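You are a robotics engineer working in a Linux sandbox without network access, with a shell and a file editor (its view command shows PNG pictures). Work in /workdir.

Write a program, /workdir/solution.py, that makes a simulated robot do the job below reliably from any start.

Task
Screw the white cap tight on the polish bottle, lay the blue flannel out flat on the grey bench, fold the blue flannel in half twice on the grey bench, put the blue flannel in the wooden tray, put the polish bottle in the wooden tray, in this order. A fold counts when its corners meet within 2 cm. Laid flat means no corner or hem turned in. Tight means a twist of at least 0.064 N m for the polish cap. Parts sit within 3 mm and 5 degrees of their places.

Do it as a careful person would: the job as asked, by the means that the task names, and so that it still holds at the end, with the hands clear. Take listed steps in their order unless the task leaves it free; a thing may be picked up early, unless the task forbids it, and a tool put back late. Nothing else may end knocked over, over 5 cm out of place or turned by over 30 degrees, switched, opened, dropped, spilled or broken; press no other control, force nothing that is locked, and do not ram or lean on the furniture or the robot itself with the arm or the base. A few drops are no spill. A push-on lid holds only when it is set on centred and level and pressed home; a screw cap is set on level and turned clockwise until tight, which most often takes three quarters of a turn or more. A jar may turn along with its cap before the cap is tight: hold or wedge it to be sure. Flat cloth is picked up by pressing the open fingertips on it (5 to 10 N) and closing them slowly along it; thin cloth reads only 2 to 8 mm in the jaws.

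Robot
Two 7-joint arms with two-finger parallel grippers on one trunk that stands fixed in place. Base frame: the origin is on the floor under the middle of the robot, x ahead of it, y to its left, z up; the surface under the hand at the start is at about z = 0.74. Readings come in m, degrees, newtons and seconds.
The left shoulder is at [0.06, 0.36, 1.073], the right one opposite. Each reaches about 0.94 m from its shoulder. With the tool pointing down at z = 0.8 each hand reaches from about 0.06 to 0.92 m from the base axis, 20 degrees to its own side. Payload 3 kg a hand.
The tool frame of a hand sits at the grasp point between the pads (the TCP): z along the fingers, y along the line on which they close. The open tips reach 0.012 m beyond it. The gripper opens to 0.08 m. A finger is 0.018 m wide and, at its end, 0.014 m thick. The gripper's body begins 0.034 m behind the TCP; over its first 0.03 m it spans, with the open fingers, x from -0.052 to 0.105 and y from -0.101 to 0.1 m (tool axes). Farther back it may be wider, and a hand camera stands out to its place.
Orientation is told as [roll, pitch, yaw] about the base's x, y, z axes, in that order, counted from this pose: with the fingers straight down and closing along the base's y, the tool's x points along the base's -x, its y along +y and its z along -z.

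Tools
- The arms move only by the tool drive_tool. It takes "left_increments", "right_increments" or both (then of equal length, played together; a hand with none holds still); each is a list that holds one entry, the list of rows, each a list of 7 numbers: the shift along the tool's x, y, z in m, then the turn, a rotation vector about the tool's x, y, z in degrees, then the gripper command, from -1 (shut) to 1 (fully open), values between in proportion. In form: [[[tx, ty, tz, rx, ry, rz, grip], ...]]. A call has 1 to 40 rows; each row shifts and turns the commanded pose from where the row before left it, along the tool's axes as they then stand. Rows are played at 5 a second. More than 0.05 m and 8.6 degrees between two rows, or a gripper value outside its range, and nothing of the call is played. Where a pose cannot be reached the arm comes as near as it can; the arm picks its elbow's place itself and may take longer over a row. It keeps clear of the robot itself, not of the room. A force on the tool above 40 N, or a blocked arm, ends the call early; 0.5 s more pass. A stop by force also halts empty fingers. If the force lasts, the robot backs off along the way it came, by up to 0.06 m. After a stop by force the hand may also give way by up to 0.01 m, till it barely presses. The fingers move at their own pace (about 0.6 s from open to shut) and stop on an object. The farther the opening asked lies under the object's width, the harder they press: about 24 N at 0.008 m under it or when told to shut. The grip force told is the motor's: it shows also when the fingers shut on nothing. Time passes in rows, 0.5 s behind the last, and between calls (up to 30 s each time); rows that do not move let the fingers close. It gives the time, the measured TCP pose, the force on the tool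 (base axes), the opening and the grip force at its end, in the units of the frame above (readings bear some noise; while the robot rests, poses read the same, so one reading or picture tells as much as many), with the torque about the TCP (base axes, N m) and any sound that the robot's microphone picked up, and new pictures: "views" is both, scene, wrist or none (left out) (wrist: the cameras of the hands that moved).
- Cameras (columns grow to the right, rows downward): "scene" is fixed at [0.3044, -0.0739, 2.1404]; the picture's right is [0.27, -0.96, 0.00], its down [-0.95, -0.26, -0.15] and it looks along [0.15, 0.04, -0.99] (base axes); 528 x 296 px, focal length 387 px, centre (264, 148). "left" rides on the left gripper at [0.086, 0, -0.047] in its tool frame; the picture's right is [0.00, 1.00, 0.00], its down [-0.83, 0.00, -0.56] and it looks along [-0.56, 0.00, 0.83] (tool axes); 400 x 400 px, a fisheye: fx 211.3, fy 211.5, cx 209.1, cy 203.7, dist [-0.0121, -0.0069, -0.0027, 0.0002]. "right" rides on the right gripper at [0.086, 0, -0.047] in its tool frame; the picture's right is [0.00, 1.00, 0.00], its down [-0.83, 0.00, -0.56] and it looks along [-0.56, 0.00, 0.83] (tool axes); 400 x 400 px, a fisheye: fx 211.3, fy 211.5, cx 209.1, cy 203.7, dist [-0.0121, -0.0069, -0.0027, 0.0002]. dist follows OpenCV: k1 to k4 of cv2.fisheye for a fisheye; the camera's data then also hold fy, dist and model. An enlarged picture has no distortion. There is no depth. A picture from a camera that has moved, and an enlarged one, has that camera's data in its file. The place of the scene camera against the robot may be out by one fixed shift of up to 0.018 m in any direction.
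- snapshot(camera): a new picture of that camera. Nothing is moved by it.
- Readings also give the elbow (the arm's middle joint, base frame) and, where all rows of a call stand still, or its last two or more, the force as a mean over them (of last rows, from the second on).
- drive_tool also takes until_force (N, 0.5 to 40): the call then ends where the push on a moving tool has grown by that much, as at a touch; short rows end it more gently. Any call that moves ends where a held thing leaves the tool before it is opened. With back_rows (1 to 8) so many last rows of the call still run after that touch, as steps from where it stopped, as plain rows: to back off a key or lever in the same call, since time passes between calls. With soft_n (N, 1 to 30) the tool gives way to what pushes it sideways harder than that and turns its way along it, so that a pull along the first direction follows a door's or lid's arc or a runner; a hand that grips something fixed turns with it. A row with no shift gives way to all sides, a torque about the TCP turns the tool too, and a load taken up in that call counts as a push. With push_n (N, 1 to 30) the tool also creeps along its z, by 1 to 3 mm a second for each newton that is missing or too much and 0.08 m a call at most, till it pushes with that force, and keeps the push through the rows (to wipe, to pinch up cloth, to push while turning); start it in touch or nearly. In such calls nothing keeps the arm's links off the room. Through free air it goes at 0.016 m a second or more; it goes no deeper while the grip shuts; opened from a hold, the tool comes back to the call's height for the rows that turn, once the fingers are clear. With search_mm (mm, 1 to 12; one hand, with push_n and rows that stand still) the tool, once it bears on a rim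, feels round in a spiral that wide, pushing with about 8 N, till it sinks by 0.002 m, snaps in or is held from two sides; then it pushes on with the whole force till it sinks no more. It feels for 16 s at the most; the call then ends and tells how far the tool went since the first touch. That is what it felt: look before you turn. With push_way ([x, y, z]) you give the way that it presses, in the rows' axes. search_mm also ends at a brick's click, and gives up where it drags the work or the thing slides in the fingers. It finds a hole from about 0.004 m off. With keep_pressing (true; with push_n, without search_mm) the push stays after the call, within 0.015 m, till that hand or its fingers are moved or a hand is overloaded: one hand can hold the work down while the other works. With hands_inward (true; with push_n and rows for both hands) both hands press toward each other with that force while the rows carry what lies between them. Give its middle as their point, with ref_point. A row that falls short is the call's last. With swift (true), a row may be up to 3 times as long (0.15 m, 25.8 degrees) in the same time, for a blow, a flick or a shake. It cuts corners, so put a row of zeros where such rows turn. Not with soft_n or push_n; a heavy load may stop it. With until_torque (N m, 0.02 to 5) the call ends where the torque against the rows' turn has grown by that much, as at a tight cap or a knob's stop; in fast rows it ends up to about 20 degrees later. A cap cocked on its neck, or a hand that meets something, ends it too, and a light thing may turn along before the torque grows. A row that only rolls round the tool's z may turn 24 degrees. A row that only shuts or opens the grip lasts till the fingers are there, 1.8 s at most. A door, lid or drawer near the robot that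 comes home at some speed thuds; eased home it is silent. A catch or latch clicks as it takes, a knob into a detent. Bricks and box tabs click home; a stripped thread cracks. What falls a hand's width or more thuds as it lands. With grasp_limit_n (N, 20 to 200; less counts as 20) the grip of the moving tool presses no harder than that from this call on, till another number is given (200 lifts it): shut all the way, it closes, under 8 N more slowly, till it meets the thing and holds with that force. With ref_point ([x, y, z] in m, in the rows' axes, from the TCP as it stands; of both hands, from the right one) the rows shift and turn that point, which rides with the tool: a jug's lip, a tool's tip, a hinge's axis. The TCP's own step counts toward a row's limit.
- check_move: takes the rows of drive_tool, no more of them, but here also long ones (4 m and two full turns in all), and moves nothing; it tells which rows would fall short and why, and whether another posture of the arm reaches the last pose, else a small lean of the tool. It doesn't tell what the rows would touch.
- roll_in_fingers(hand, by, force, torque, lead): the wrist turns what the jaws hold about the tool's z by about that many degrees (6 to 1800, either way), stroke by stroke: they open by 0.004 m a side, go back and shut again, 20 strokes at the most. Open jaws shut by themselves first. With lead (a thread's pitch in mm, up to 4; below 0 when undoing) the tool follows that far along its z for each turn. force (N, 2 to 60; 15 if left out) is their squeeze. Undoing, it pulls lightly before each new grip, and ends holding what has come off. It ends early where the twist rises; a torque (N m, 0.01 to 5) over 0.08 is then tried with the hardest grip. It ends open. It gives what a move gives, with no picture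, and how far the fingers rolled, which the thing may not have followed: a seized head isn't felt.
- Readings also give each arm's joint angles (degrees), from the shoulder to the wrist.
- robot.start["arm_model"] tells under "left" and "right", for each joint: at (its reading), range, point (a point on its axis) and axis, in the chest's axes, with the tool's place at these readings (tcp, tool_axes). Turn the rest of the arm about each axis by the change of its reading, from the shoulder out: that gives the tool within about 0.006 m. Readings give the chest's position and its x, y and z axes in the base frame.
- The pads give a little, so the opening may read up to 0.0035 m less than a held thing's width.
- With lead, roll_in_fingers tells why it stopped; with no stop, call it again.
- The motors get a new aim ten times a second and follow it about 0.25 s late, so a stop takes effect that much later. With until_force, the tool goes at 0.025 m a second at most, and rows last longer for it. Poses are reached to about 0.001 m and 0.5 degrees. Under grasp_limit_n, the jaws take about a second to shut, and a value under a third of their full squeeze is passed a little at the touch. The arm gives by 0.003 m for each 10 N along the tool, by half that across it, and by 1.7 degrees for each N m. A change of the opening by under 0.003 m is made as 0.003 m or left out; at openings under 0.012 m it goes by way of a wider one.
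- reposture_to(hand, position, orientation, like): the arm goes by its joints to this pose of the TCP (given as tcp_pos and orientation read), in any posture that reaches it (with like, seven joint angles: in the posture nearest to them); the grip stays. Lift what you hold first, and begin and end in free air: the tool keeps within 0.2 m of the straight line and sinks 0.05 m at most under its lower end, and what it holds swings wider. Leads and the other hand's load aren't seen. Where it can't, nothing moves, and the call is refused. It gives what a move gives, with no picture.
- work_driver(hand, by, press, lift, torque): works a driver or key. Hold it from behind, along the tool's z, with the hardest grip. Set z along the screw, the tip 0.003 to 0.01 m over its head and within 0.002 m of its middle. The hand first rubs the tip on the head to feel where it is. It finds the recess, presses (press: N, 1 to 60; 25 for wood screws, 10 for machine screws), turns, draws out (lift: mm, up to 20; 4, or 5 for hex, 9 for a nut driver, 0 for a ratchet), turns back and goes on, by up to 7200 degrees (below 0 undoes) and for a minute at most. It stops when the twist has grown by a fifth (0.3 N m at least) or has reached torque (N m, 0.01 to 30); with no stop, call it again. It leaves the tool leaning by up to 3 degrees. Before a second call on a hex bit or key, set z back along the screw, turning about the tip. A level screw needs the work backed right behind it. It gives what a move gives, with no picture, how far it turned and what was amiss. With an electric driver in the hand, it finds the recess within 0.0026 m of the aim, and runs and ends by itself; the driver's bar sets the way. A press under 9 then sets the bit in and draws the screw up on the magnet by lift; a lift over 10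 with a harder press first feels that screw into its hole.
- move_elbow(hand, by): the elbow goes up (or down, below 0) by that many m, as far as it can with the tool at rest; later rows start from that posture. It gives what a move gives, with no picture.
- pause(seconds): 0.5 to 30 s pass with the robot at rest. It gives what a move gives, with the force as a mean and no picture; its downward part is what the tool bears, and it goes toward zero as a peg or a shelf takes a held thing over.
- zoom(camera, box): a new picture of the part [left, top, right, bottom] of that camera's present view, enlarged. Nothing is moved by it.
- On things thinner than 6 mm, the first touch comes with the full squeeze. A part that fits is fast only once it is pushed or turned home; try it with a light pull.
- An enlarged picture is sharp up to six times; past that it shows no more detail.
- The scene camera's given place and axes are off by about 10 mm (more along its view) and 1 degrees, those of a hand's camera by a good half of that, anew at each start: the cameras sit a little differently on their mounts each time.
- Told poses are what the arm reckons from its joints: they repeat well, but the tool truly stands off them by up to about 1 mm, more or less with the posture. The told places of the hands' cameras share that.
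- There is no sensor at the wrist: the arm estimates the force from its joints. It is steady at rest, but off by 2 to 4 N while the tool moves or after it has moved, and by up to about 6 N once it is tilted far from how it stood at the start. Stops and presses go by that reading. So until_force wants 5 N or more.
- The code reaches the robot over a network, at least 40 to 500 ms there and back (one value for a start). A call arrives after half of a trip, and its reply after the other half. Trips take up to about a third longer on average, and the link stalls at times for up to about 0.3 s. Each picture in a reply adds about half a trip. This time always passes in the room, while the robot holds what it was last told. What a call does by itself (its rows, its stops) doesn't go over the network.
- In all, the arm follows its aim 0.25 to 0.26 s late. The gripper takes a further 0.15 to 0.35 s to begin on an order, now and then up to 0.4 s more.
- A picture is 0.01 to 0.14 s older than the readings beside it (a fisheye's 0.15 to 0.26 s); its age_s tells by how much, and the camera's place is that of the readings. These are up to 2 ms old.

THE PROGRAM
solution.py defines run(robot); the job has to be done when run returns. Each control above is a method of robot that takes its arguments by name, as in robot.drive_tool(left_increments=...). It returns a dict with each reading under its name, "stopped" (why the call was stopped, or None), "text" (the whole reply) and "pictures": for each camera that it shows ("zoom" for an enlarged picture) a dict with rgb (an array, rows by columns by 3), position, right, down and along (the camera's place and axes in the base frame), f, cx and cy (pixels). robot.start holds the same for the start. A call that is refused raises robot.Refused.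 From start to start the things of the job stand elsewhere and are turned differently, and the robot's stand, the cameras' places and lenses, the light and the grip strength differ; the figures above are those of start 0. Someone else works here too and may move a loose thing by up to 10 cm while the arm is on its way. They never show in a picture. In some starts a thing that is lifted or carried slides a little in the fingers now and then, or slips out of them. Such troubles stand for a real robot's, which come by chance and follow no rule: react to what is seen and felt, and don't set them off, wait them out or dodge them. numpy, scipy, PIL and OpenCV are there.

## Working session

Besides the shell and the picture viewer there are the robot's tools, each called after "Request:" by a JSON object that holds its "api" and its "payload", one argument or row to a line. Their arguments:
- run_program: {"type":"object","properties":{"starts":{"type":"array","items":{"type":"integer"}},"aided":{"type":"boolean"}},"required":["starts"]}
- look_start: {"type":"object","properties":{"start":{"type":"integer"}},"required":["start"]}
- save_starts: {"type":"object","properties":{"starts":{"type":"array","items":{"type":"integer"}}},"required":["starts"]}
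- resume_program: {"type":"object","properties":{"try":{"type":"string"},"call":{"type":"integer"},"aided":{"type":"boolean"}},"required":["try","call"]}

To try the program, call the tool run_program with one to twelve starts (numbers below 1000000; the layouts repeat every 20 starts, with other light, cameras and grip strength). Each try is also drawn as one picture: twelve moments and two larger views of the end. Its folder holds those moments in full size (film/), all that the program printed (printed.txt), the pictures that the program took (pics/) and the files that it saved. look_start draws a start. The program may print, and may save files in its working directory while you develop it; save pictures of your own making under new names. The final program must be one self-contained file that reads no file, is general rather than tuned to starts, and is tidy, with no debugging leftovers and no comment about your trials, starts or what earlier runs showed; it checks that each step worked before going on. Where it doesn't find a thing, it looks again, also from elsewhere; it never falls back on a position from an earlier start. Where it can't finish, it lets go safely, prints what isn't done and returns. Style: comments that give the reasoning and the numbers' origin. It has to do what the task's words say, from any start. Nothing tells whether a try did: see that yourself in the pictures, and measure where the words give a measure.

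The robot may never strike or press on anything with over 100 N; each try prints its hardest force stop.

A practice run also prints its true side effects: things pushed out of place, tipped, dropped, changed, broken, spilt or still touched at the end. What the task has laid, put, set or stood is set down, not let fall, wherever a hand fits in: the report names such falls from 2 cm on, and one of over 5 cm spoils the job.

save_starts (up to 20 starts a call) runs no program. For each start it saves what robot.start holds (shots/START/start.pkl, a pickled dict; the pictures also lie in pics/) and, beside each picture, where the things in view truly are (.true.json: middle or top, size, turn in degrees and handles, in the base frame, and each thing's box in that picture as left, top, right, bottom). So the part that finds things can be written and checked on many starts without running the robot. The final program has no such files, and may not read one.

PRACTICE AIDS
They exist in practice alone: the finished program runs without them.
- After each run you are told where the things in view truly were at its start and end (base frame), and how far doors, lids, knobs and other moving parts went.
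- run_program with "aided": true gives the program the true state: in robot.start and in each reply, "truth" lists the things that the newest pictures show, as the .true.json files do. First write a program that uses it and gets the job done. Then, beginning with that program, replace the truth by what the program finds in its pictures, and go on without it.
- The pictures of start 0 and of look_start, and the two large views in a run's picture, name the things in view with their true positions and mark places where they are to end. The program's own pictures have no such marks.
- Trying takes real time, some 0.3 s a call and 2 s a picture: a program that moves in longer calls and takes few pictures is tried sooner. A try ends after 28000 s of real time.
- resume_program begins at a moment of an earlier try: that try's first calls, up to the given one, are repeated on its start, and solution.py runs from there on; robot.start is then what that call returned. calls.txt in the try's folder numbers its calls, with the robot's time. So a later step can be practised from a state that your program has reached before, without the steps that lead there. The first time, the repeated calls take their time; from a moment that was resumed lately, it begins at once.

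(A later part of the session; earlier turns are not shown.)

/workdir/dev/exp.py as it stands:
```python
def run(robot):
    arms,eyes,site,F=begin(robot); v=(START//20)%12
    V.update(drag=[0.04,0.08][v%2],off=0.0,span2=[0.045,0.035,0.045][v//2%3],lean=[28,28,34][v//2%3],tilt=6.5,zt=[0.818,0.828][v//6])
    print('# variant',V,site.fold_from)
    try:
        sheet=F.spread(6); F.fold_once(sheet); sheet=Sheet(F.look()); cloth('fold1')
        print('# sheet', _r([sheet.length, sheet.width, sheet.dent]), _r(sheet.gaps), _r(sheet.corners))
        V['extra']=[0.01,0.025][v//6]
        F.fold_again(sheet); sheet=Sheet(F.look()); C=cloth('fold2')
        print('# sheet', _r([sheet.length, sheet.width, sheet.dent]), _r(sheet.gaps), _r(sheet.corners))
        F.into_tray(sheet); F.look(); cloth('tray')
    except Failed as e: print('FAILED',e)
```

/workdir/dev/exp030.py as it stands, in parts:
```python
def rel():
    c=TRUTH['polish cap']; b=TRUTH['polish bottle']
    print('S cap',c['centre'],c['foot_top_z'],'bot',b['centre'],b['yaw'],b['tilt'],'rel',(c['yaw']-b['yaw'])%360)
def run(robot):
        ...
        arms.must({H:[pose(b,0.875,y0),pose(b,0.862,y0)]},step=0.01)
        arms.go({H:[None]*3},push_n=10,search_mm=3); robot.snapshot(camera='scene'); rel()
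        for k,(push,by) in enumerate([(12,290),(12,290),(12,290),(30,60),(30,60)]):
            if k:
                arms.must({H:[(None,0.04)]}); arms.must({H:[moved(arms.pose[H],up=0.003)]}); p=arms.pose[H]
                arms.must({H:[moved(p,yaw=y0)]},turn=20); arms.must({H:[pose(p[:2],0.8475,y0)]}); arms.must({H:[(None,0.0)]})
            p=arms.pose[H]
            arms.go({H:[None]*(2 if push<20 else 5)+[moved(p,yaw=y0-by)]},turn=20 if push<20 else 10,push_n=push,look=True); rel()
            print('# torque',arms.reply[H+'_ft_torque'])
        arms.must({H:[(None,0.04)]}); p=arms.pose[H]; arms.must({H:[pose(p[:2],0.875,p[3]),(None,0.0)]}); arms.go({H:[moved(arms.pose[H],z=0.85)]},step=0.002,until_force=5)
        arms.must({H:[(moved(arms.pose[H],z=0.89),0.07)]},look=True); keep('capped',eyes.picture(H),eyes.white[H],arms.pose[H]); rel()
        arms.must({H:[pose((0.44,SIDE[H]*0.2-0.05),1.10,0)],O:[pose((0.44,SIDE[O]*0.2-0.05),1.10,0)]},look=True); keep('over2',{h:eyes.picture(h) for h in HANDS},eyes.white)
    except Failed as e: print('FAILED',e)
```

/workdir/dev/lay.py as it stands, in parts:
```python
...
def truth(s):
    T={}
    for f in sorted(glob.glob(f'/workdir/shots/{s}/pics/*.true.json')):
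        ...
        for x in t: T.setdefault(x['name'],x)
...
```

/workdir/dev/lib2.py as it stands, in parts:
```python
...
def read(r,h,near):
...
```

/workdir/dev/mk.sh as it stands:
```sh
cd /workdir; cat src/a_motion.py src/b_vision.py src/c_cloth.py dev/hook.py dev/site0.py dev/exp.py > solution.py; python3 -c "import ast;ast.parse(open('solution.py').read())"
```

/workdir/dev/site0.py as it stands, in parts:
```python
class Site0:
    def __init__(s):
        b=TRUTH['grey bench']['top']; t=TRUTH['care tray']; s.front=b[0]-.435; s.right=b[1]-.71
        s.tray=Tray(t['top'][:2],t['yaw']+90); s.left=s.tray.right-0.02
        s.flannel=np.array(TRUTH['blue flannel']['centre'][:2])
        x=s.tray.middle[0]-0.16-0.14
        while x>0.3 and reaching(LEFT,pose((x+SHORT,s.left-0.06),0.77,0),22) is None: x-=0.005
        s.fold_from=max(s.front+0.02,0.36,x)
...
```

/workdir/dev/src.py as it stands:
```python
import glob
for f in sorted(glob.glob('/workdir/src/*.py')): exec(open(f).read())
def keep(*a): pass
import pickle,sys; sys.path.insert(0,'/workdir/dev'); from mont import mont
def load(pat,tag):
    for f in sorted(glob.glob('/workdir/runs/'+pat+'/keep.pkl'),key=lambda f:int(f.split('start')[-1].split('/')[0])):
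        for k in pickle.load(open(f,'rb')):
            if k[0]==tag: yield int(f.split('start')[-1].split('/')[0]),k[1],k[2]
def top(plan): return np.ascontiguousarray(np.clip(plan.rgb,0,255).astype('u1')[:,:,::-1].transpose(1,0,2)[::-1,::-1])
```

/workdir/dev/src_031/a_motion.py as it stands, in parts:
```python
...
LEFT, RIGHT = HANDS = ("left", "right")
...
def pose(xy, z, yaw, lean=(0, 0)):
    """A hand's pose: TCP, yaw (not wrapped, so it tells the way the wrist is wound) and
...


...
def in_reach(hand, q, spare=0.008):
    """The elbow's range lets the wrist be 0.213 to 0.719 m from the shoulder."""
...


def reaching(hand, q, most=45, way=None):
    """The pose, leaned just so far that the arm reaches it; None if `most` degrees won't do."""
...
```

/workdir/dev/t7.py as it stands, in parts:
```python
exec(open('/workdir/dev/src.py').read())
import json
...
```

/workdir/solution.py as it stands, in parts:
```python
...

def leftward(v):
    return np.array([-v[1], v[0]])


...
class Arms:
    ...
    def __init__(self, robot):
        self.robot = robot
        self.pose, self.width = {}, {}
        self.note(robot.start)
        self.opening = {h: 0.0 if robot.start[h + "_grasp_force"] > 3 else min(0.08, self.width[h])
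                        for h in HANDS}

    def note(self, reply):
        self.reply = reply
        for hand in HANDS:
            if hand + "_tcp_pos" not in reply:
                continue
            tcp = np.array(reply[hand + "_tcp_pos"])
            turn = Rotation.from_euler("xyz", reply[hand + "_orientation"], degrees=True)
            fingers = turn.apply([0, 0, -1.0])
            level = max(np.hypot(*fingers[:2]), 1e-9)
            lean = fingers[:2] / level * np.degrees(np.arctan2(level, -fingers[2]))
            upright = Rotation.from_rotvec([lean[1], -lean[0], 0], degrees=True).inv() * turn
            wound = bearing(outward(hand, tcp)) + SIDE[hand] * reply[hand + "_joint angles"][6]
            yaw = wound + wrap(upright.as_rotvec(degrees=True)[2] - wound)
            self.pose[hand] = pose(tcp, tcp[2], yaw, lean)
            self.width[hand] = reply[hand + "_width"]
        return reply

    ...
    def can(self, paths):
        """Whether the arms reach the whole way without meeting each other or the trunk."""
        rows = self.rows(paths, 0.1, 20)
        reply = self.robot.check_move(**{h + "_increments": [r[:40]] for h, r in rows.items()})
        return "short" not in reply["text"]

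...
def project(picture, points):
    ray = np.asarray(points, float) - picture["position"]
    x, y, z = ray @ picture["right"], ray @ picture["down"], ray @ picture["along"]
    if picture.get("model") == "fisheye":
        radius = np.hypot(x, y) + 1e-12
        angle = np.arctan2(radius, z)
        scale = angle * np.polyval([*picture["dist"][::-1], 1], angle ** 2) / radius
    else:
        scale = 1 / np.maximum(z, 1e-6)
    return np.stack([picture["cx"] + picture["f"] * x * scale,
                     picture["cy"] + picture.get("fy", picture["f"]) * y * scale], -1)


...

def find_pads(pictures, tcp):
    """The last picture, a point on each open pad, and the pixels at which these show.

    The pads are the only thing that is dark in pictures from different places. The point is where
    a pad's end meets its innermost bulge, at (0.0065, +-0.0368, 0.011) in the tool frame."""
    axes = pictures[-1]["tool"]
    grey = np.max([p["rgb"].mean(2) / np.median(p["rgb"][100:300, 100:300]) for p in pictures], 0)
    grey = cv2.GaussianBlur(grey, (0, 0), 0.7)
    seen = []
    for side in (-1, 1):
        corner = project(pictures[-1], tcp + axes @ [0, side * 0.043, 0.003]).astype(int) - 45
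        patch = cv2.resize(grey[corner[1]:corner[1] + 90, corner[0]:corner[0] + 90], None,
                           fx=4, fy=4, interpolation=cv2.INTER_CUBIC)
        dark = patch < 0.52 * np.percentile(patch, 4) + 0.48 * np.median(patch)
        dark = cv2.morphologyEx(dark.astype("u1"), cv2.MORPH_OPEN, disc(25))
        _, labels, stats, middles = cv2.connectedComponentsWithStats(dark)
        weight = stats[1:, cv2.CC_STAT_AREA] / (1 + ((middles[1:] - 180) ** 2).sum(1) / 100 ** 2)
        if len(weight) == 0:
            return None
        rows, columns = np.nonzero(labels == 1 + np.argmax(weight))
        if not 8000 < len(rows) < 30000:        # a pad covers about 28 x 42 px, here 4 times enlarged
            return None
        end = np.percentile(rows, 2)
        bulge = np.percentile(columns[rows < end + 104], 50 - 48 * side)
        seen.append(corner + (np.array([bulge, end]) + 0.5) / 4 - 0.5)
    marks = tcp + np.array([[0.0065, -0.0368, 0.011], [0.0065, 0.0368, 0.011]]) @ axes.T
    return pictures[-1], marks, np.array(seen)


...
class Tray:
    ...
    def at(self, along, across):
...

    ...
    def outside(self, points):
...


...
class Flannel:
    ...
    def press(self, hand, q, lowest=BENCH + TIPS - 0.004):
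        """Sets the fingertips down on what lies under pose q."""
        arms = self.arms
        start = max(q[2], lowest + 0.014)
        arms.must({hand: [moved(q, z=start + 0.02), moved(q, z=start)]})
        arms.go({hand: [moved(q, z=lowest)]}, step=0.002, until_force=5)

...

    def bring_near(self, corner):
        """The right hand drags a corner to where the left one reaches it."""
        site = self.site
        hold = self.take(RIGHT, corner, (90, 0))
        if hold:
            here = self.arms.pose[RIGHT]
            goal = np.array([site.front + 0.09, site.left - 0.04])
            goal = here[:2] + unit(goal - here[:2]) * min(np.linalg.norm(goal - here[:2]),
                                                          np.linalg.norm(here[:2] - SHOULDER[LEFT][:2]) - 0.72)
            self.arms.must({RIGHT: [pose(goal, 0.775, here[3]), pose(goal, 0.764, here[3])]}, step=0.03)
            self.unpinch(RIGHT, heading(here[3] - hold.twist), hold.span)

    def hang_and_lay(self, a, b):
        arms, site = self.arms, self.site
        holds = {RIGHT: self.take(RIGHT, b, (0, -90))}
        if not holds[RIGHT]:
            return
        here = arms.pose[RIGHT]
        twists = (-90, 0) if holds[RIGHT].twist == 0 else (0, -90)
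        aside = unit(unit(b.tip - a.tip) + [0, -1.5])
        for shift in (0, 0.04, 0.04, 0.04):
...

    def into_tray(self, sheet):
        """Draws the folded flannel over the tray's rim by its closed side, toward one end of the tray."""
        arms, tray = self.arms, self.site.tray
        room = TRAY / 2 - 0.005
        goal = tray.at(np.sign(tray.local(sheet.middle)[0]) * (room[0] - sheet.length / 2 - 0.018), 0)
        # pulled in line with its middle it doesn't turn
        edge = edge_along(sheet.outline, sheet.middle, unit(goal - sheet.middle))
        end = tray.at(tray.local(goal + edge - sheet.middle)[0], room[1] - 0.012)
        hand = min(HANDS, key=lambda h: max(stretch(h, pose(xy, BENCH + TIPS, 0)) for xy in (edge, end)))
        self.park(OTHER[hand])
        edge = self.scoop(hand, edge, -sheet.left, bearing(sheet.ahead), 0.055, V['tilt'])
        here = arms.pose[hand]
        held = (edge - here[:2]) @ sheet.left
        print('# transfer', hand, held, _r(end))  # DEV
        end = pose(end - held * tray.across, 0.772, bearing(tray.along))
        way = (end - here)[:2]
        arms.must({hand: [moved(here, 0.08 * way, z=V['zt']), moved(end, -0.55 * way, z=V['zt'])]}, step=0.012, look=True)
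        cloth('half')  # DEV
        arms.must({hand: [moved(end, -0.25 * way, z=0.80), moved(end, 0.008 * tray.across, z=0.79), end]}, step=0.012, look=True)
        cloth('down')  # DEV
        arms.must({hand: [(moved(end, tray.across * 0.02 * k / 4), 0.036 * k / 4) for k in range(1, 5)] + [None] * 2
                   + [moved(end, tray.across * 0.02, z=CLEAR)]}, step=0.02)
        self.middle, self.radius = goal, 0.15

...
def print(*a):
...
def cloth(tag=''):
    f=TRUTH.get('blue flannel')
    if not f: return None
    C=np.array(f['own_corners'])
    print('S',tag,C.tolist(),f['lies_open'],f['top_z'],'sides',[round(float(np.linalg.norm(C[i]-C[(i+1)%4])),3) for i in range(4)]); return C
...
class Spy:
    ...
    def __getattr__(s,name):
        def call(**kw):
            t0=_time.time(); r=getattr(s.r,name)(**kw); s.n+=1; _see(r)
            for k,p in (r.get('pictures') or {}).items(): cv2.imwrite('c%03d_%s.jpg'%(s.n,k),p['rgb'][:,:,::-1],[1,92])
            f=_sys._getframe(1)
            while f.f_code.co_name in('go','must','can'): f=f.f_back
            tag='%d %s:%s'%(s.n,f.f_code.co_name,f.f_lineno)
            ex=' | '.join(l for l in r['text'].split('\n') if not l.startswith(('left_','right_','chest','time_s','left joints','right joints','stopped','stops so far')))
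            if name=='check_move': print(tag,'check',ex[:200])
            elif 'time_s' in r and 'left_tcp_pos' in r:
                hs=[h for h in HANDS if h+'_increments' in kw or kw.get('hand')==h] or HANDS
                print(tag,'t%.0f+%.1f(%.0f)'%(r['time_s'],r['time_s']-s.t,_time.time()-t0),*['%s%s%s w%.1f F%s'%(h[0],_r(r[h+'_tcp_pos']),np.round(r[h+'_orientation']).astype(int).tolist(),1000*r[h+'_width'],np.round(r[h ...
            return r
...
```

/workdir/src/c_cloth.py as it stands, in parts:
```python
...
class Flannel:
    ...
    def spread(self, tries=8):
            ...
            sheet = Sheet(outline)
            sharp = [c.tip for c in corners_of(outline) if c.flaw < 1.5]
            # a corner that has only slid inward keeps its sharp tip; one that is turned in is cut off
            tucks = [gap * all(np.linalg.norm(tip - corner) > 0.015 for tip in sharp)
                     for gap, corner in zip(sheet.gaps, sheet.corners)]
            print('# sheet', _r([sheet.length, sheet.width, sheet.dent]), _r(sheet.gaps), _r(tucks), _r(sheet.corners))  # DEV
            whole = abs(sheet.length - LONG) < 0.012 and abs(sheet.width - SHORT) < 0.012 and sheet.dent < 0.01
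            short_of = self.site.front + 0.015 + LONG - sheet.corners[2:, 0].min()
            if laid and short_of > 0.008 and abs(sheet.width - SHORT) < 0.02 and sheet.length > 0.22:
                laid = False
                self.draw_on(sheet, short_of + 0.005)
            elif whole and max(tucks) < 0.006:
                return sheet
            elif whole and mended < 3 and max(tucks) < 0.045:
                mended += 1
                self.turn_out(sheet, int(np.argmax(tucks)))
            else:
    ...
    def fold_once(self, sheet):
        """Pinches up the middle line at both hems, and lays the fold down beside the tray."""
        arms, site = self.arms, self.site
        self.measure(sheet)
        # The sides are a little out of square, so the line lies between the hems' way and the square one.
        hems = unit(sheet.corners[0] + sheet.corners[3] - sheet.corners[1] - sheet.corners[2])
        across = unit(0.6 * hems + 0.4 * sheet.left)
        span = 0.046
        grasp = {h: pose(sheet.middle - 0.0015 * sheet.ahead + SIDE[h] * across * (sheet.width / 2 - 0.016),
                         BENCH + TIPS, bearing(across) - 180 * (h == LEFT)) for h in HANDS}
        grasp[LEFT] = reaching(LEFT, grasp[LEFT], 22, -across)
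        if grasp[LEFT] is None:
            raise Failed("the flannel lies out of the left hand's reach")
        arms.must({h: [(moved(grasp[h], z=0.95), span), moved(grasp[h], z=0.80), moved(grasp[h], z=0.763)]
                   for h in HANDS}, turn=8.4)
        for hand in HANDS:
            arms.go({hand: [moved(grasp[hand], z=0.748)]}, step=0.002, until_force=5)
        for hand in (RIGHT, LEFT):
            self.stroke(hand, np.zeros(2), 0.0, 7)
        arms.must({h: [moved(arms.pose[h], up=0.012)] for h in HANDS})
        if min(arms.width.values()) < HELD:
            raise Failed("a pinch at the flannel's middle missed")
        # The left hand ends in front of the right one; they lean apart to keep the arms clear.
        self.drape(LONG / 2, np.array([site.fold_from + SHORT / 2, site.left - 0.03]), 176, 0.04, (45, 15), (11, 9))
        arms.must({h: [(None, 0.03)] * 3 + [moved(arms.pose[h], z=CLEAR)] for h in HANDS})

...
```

```bash
cd /workdir; echo "V={}" >> dev/site0.py; cat > dev/names.py <<'E'
# undefined / unused names
import ast,sys,builtins,symtable,re
src=open(sys.argv[1]).read(); top=symtable.symtable(src,'x','exec')
G={s.get_name() for s in top.get_symbols() if s.is_assigned() or s.is_imported() or s.is_namespace()}|set(dir(builtins))
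def walk(t):
    for s in t.get_symbols():
        if s.is_global() and s.is_referenced() and s.get_name() not in G: print('UNDEFINED',s.get_name(),'in',t.get_name())
    for c in t.get_children(): walk(c)
walk(top)
if len(sys.argv)>2:
    T=ast.parse(src)
    for n in set(re.findall(r'def (\w+)',src))|{g for g in G if g not in dir(builtins)}:
        if len(re.findall(r'\b'+n+r'\b',src))<2 and not n.startswith('__'): print('unused',n)
    for f in ast.walk(T):
        if isinstance(f,ast.FunctionDef):
            st={n.id for n in ast.walk(f) if isinstance(n,ast.Name) and isinstance(n.ctx,ast.Store)}|{a.arg for a in f.args.args}; ld={n.id for n in ast.walk(f) if isinstance(n,ast.Name) and isinstance(n.ctx,ast.Load)}
            for n in st-ld-{'_','self'}: print('unused local',n,'in',f.name)
E
echo 'python3 dev/names.py solution.py' >> dev/mk.sh
cat > dev/mock.py <<'E'
# kinematic stand-in for smoke tests: python3 dev/mock.py START
import sys,os,pickle,numpy as np,cv2
sys.path.insert(0,'/workdir/dev'); from lay import truth
from scipy.spatial.transform import Rotation as Rot
START=int(sys.argv[1]); d=f'/tmp/mock/start{START}'; os.makedirs(d,exist_ok=True); os.chdir(d)
S={}; exec(compile(open('/workdir/solution.py').read(),'solution.py','exec'),S)
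T=truth(START%20); st=pickle.load(open(f'/workdir/shots/{START%20}/start.pkl','rb'))
W=dict(cloth=np.array(T['blue flannel']['own_corners'])[[3,0,2],:2],bottle=np.array(T['polish bottle']['centre'][:2]),cap=np.array([*T['polish cap']['centre'][:2],.757]) if 'polish cap' in T else np.array([.44,.05,.757]),capped=False,turned=0)
tray=S['Tray'](T['care tray']['top'][:2],T['care tray']['yaw']+90); front=T['grey bench']['top'][0]-.435
def rect(c,yaw,l,w): u=S['heading'](yaw); v=S['leftward'](u); return np.array([c-u*l/2+v*w/2,c-u*l/2-v*w/2,c+u*l/2-v*w/2,c+u*l/2+v*w/2])
def render(p,n):
    px=np.stack(np.meshgrid(np.arange(n),np.arange(n)),-1); q=(px-[p['cx'],p['cy']])/p['f']
    if p.get('model'): r=np.linalg.norm(q,axis=-1,keepdims=True)+1e-9; v=np.dstack([q/r*np.sin(r),np.cos(r)])
    else: v=np.dstack([q,np.ones((n,n))])
    v=v@np.array([p['right'],p['down'],p['along']]); at=lambda z:p['position'][:2]+v[...,:2]*((z-p['position'][2])/np.minimum(v[...,2:],-1e-3))
    im=np.full((n,n,3),120,'u1'); im[at(.74)[...,0]<front]=(50,40,35); im[tray.outside(at(.765))<0]=(85,55,42)
    xy=at(.742); C=W['cloth']; sd=np.array([(xy-a)@S['leftward'](b-a) for a,b in zip(C,np.roll(C,-1,0))]); im[((sd>0).all(0)|(sd<0).all(0))&(xy[...,0]>front)]=(50,85,130)
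    im[np.linalg.norm(at(W['cap'][2])-W['cap'][:2],axis=-1)<.0125]=215
    for z in np.arange(.74,.826,.004): im[np.linalg.norm(at(z)-W['bottle'],axis=-1)<.021]=(95,45,12)
    im[np.linalg.norm(at(.845)-W['bottle'],axis=-1)<.011]=(95,45,12)
    im[np.linalg.norm(at(.848 if W['capped'] else .8455)-W['bottle'],axis=-1)<(.0125 if W['capped'] else .0082)]=215
    return im
class Robot:
    class Refused(Exception): pass
    def __init__(s):
        s.t=0; s.p={h:np.array(st[h+'_tcp_pos']) for h in S['HANDS']}; s.R={h:np.diag([-1.,1,-1]) for h in s.p}; s.w={h:.08 for h in s.p}; s.yaw={h:0. for h in s.p}; s.held={h:None for h in s.p}
        s.start=dict(st,**s.reply([])); s.start['pictures']=st['pictures']
    def cam(s,h):
        R=s.R[h]; return dict(position=s.p[h]+R@[.086,0,-.047],right=R@[0,1,0],down=R@[-.829,0,-.559],along=R@[-.559,0,.829],f=211.,fy=211.,cx=205.,cy=203.,dist=[0,0,0,0],model='fisheye')
    def reply(s,views,stopped=None,text=''):
        r=dict(time_s=s.t,stopped=stopped,text=text,pictures={})
        for h in s.p:
            r[h+'_tcp_pos']=s.p[h].copy(); r[h+'_orientation']=Rot.from_matrix(s.R[h]@np.diag([-1.,1,-1])).as_euler('xyz',degrees=True); r[h+'_width']=max(s.w[h],{'cap':.024,'bottle':.041,None:.003}[s.held[h]])
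            r[h+'_grasp_force']=0; r[h+'_contact_force']=[0,0,0]; r[h+'_ft_torque']=[0,0,0]
            j=S['SIDE'][h]*(s.yaw[h]-S['bearing'](S['outward'](h,s.p[h]))); r[h+'_joint angles']=[0]*6+[j]
            if not -209<j<119: print('JOINT7',h,round(j),sys._getframe(5).f_code.co_name)
            if h in views: c=s.cam(h); r['pictures'][h]=dict(c,rgb=render(c,400))
        C=W['cloth'] if len(W['cloth'])==4 else W['cloth'][[0,1,2,2]]
        r['truth']=[v for k,v in T.items() if k!='blue flannel']+[dict(T['blue flannel'],own_corners=np.c_[C,[.741]*4].tolist())]
        return r
    def drive_tool(s,views=None,**k):
        hs=[h for h in s.p if h+'_increments' in k]; stop=None
        for h in hs:
            rows=k[h+'_increments'][0]; assert 0<len(rows)<=40; s.t+=.2*len(rows)/len(hs)+.5
            for r in rows:
                r=np.array(r); assert np.linalg.norm(r[:3])<=.05 and abs(r[6])<=1+1e-9 and (np.linalg.norm(r[3:6])<=8.6 or (np.linalg.norm(np.r_[r[:3]*100,r[3:5]])<1e-3 and abs(r[5])<=24)),r
                s.p[h]=s.p[h]+s.R[h]@r[:3]; s.R[h]=s.R[h]@Rot.from_rotvec(r[3:6],degrees=True).as_matrix(); s.yaw[h]-=r[5]; s.w[h]=(r[6]+1)*.04
                onb=np.linalg.norm(s.p[h][:2]-W['bottle'])<.008; floor=.752
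                if s.w[h]<.02 and not s.held[h]:
                    if onb and s.p[h][2]<.83: s.held[h]='bottle'
                    elif np.linalg.norm(s.p[h]-W['cap'])<.012: s.held[h]='cap'
                if s.w[h]>{'cap':.026,'bottle':.043,None:0}[s.held[h]]: s.held[h]=None
                if s.held[h]=='bottle': W['bottle']=s.p[h][:2].copy(); floor=.815+.005*(tray.outside(W['bottle'])<0)
                if s.held[h]=='cap' and not W['capped']:
                    W['cap']=s.p[h]+[0,0,.002]
                    if onb and s.p[h][2]<.852: W['capped']=True
                if W['capped']: W['cap']=np.append(W['bottle'],.848)
                if onb and s.held[h]=='cap': floor=.8505 if W['turned']<200 else .8475; W['turned']+=r[5]
                elif onb and s.w[h]<.01 and not s.held[h]: floor=.861
                if s.p[h][2]<floor and (k.get('until_force') or k.get('push_n')):
                    s.p[h][2]=floor
                    if k.get('until_force'): stop='the push grew'; break
        return s.reply(hs if views else [],stop)
    def check_move(s,**k): return dict(text='ok')
    def snapshot(s,camera): return s.reply([camera]) if camera!='scene' else dict(s.reply([]),pictures=st['pictures'])
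    def pause(s,seconds): return s.reply([])
    def zoom(s,camera,box):
        c=s.cam(camera); q=(np.array([box[0]+box[2],box[1]+box[3]])/2-[c['cx'],c['cy']])/211; r=np.linalg.norm(q)+1e-9
        a=np.append(q/r*np.sin(r),np.cos(r))@np.array([c['right'],c['down'],c['along']]); rt=S['unit'](np.cross(c['down'],a))
        z=dict(position=c['position'],along=a,right=rt,down=np.cross(a,rt),cx=250.,cy=250.,f=250/np.tan((box[2]-box[0])/2/211)); return dict(s.reply([]),pictures={'zoom':dict(z,rgb=render(z,500))})
F=S['Flannel']; R=Robot()
def after(name,fn):
    old=getattr(F,name)
    def new(self,*a,**k): r=old(self,*a,**k); fn(self,*a); return r
    setattr(F,name,new)
after('bring_near',lambda f,c:W.update(cloth=W['cloth']+R.p['right'][:2]-c.tip))
after('hang_and_lay',lambda f,a,b:W.update(cloth=rect((R.p['left']+R.p['right'])[:2]/2-[.196,0],0,.389,.311)))
after('draw_on',lambda f,s,by:W.update(cloth=W['cloth']+[by,0]))
after('drape',lambda f,drop,end,line,*a:W.update(cloth=rect(f.middle,line-90,drop,.311 if drop>.17 else .196)))
after('into_tray',lambda f,*a:W.update(cloth=rect(f.middle,S['bearing'](tray.along),.157,.196)))
S['run'](R); print(START,'t=%.0f'%R.t)
if os.path.exists('log.txt'): print(*[l[:150] for l in open('log.txt').read().split('\n') if l.startswith(tuple(sys.argv[2:]) or ('FAILED','Not'))],sep='\n')
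E
sh dev/mk.sh; for s in 249 456 392 290; do python3 dev/mock.py $s 'FAILED' '#' 2>&1 | tail -12; done
```

```text
249 t=225
# variant {'drag': 0.04, 'off': 0.0, 'span2': 0.045, 'lean': 28, 'tilt': 6.5, 'zt': 0.818} 0.4159999999999999
# sheet [0.209, 0.065, 0.0] [0.001, 0.001, 0.0, 0.0] [0.0, 0.0, 0.0, 0.0] [[0.52, -0.198], [0.479, -0.305], [0.715, -0.341], [0.675, -0.309]]
# sheet [0.318, 0.31, 0.001] [0.0, 0.001, 0.001, 0.001] [0.0, 0.0, 0.0, 0.0] [[0.36, -0.177], [0.36, -0.487], [0.679, -0.487], [0.679, -0.177]]
# sheet [0.388, 0.31, 0.001] [0.002, 0.0, 0.003, 0.003] [0.0, 0.0, 0.003, 0.003] [[0.384, -0.177], [0.385, -0.487], [0.773, -0.487], [0.773, -0.177]]
# mount [0.1, 0.6, 0.3, 0.7, -0.2, 1.1] 0.8 [[0.0, -1.0], [1.0, 1.0], [-1.0, 1.0], [-0.0, -1.0]]
# sheet [0.31, 0.195, 0.001] [0.001, 0.002, 0.0, 0.001] [[0.418, -0.134], [0.405, -0.328], [0.713, -0.35], [0.728, -0.156]]
# sheet [0.156, 0.195, 0.001] [0.001, 0.001, 0.001, 0.001] [[0.58, -0.107], [0.573, -0.302], [0.728, -0.307], [0.735, -0.113]]
# transfer left 0.04864156143478514 [0.665, 0.132]
456 t=281
# variant {'drag': 0.04, 'off': 0.0, 'span2': 0.045, 'lean': 34, 'tilt': 6.5, 'zt': 0.828} 0.43
# sheet [0.218, 0.054, 0.006] [0.0, 0.001, 0.0, 0.01] [0.0, 0.001, 0.0, 0.01] [[0.695, -0.367], [0.612, -0.439], [0.853, -0.494], [0.855, -0.485]]
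# sheet [0.216, 0.054, 0.005] [0.0, 0.003, 0.001, 0.009] [0.0, 0.003, 0.001, 0.009] [[0.496, -0.248], [0.412, -0.32], [0.652, -0.373], [0.654, -0.364]
# sheet [0.208, 0.31, 0.001] [0.001, 0.001, 0.001, 0.001] [0.0, 0.0, 0.0, 0.0] [[0.41, -0.298], [0.411, -0.608], [0.619, -0.608], [0.619, -0.298]]
# sheet [0.111, 0.31, 0.001] [0.001, 0.001, 0.0, 0.001] [0.0, 0.0, 0.0, 0.0] [[0.41, -0.252], [0.41, -0.563], [0.521, -0.562], [0.521, -0.252]]
# sheet [0.208, 0.31, 0.001] [0.001, 0.001, 0.001, 0.001] [0.0, 0.0, 0.0, 0.0] [[0.41, -0.298], [0.411, -0.608], [0.619, -0.608], [0.619, -0.298]]
# sheet [0.111, 0.31, 0.001] [0.001, 0.001, 0.0, 0.001] [0.0, 0.0, 0.0, 0.0] [[0.41, -0.252], [0.41, -0.563], [0.521, -0.562], [0.521, -0.252]]
FAILED the flannel is not laid flat
392 t=247
# variant {'drag': 0.08, 'off': 0.0, 'span2': 0.045, 'lean': 28, 'tilt': 6.5, 'zt': 0.828} 0.43
# sheet [0.219, 0.08, 0.0] [0.001, 0.0, 0.001, 0.001] [0.0, 0.0, 0.001, 0.001] [[0.605, -0.25], [0.579, -0.385], [0.775, -0.371], [0.836, -0.363]]
# sheet [0.252, 0.069, 0.002] [0.001, 0.002, 0.001, 0.001] [0.0, 0.0, 0.001, 0.001] [[0.506, -0.168], [0.479, -0.305], [0.741, -0.282], [0.741, -0.283
# sheet [0.304, 0.31, 0.001] [0.0, 0.0, 0.001, 0.001] [0.0, 0.0, 0.0, 0.0] [[0.41, -0.201], [0.41, -0.511], [0.714, -0.511], [0.714, -0.201]]
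# sheet [0.389, 0.31, 0.003] [0.001, 0.0, 0.002, 0.002] [0.0, 0.0, 0.0, 0.0] [[0.433, -0.201], [0.435, -0.511], [0.823, -0.511], [0.822, -0.201]]
# mount [-0.1, 0.3, -0.0, 0.3, 0.5, 1.6] 1.0 [[0.0, -0.0], [1.0, 1.0], [-1.0, 0.0], [-0.0, -1.0]]
# sheet [0.31, 0.195, 0.001] [0.001, 0.001, 0.001, 0.0] [[0.433, -0.158], [0.419, -0.352], [0.728, -0.374], [0.741, -0.18]]
# sheet [0.156, 0.195, 0.001] [0.001, 0.0, 0.001, 0.001] [[0.562, -0.145], [0.579, -0.339], [0.735, -0.326], [0.718, -0.132]]
# transfer left 0.04864156143478512 [0.71, 0.11]
290 t=238
# variant {'drag': 0.04, 'off': 0.0, 'span2': 0.035, 'lean': 28, 'tilt': 6.5, 'zt': 0.818} 0.36
# sheet [0.242, 0.052, 0.0] [0.001, 0.001, 0.0, 0.001] [0.0, 0.0, 0.0, 0.001] [[0.493, -0.342], [0.435, -0.427], [0.673, -0.506], [0.674, -0.505]]
# sheet [0.245, 0.051, 0.002] [0.002, 0.002, 0.002, 0.0] [0.0, 0.0, 0.002, 0.0] [[0.395, -0.249], [0.336, -0.335], [0.579, -0.412], [0.578, -0.414]]
# sheet [0.318, 0.31, 0.001] [0.0, 0.001, 0.001, 0.001] [0.0, 0.0, 0.0, 0.0] [[0.26, -0.249], [0.26, -0.559], [0.579, -0.559], [0.579, -0.249]]
# sheet [0.388, 0.31, 0.001] [0.002, 0.0, 0.003, 0.003] [0.0, 0.0, 0.003, 0.003] [[0.284, -0.249], [0.285, -0.558], [0.673, -0.559], [0.673, -0.249]]
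# mount [0.3, -0.1, -0.5, -0.2, -0.4, -0.6] 1.8 [[-0.0, -0.0], [1.0, 1.0], [0.0, 1.0], [-1.0, -0.0]]
# sheet [0.31, 0.195, 0.001] [0.001, 0.001, 0.001, 0.001] [[0.362, -0.205], [0.349, -0.4], [0.658, -0.422], [0.671, -0.227]]
# sheet [0.156, 0.195, 0.0] [0.001, 0.001, 0.001, 0.001] [[0.509, -0.185], [0.499, -0.38], [0.655, -0.388], [0.665, -0.193]]
# transfer right 0.04864156143478476 [0.611, 0.057]
```

```bash
cd /workdir; sed -i 's/and sheet.length > 0.22:/and sheet.length > 0.17:/' src/c_cloth.py; sh dev/mk.sh; for s in 456 274 307 324 353 378 403 437 465; do python3 dev/mock.py $s 2>&1 | tail -4; done
```

```text
456 t=140
FAILED the flannel lies out of the left hand's reach
274 t=225

307 t=237

324 t=216

353 t=225

378 t=227

403 t=224

437 t=217

465 t=225
```

```bash
cd /workdir; cat > dev/t8.py <<'E'
exec(open('/workdir/dev/src.py').read())
for xy in [(0.621,-0.271),(0.615,-0.26),(0.61,-0.25),(0.63,-0.2)]:
    q=reaching(LEFT,pose(xy,0.752,-90),45,np.array([0,-1.])); print(xy,q[4:],reaching(LEFT,pose(xy,0.752,-90))[4:])
for l in (0,10,17,25,35):
    print(l,max(d for d in np.arange(.5,1,.002) if in_reach(LEFT,pose((0.06+d,0.36),0.755,0,(l,0)))))
E
python3 dev/t8.py; sed -i 's/grasp\[LEFT\] = reaching(LEFT, grasp\[LEFT\], 22, -across)/grasp[LEFT] = reaching(LEFT, grasp[LEFT], 21, -across)/' src/c_cloth.py; sh dev/mk.sh
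```

```text
(0.621, -0.271) [  0. -27.] [ 12.62430963 -14.19953543]
(0.615, -0.26) [  0. -20.] [  9.33758674 -10.43117798]
(0.61, -0.25) [  0. -14.] [ 6.69637122 -7.42688444]
(0.63, -0.2) [ 0. -4.] [ 2.14000929 -2.10246527]
0 0.7900000000000003
10 0.8220000000000003
17 0.8420000000000003
25 0.8600000000000003
35 0.8740000000000003
```

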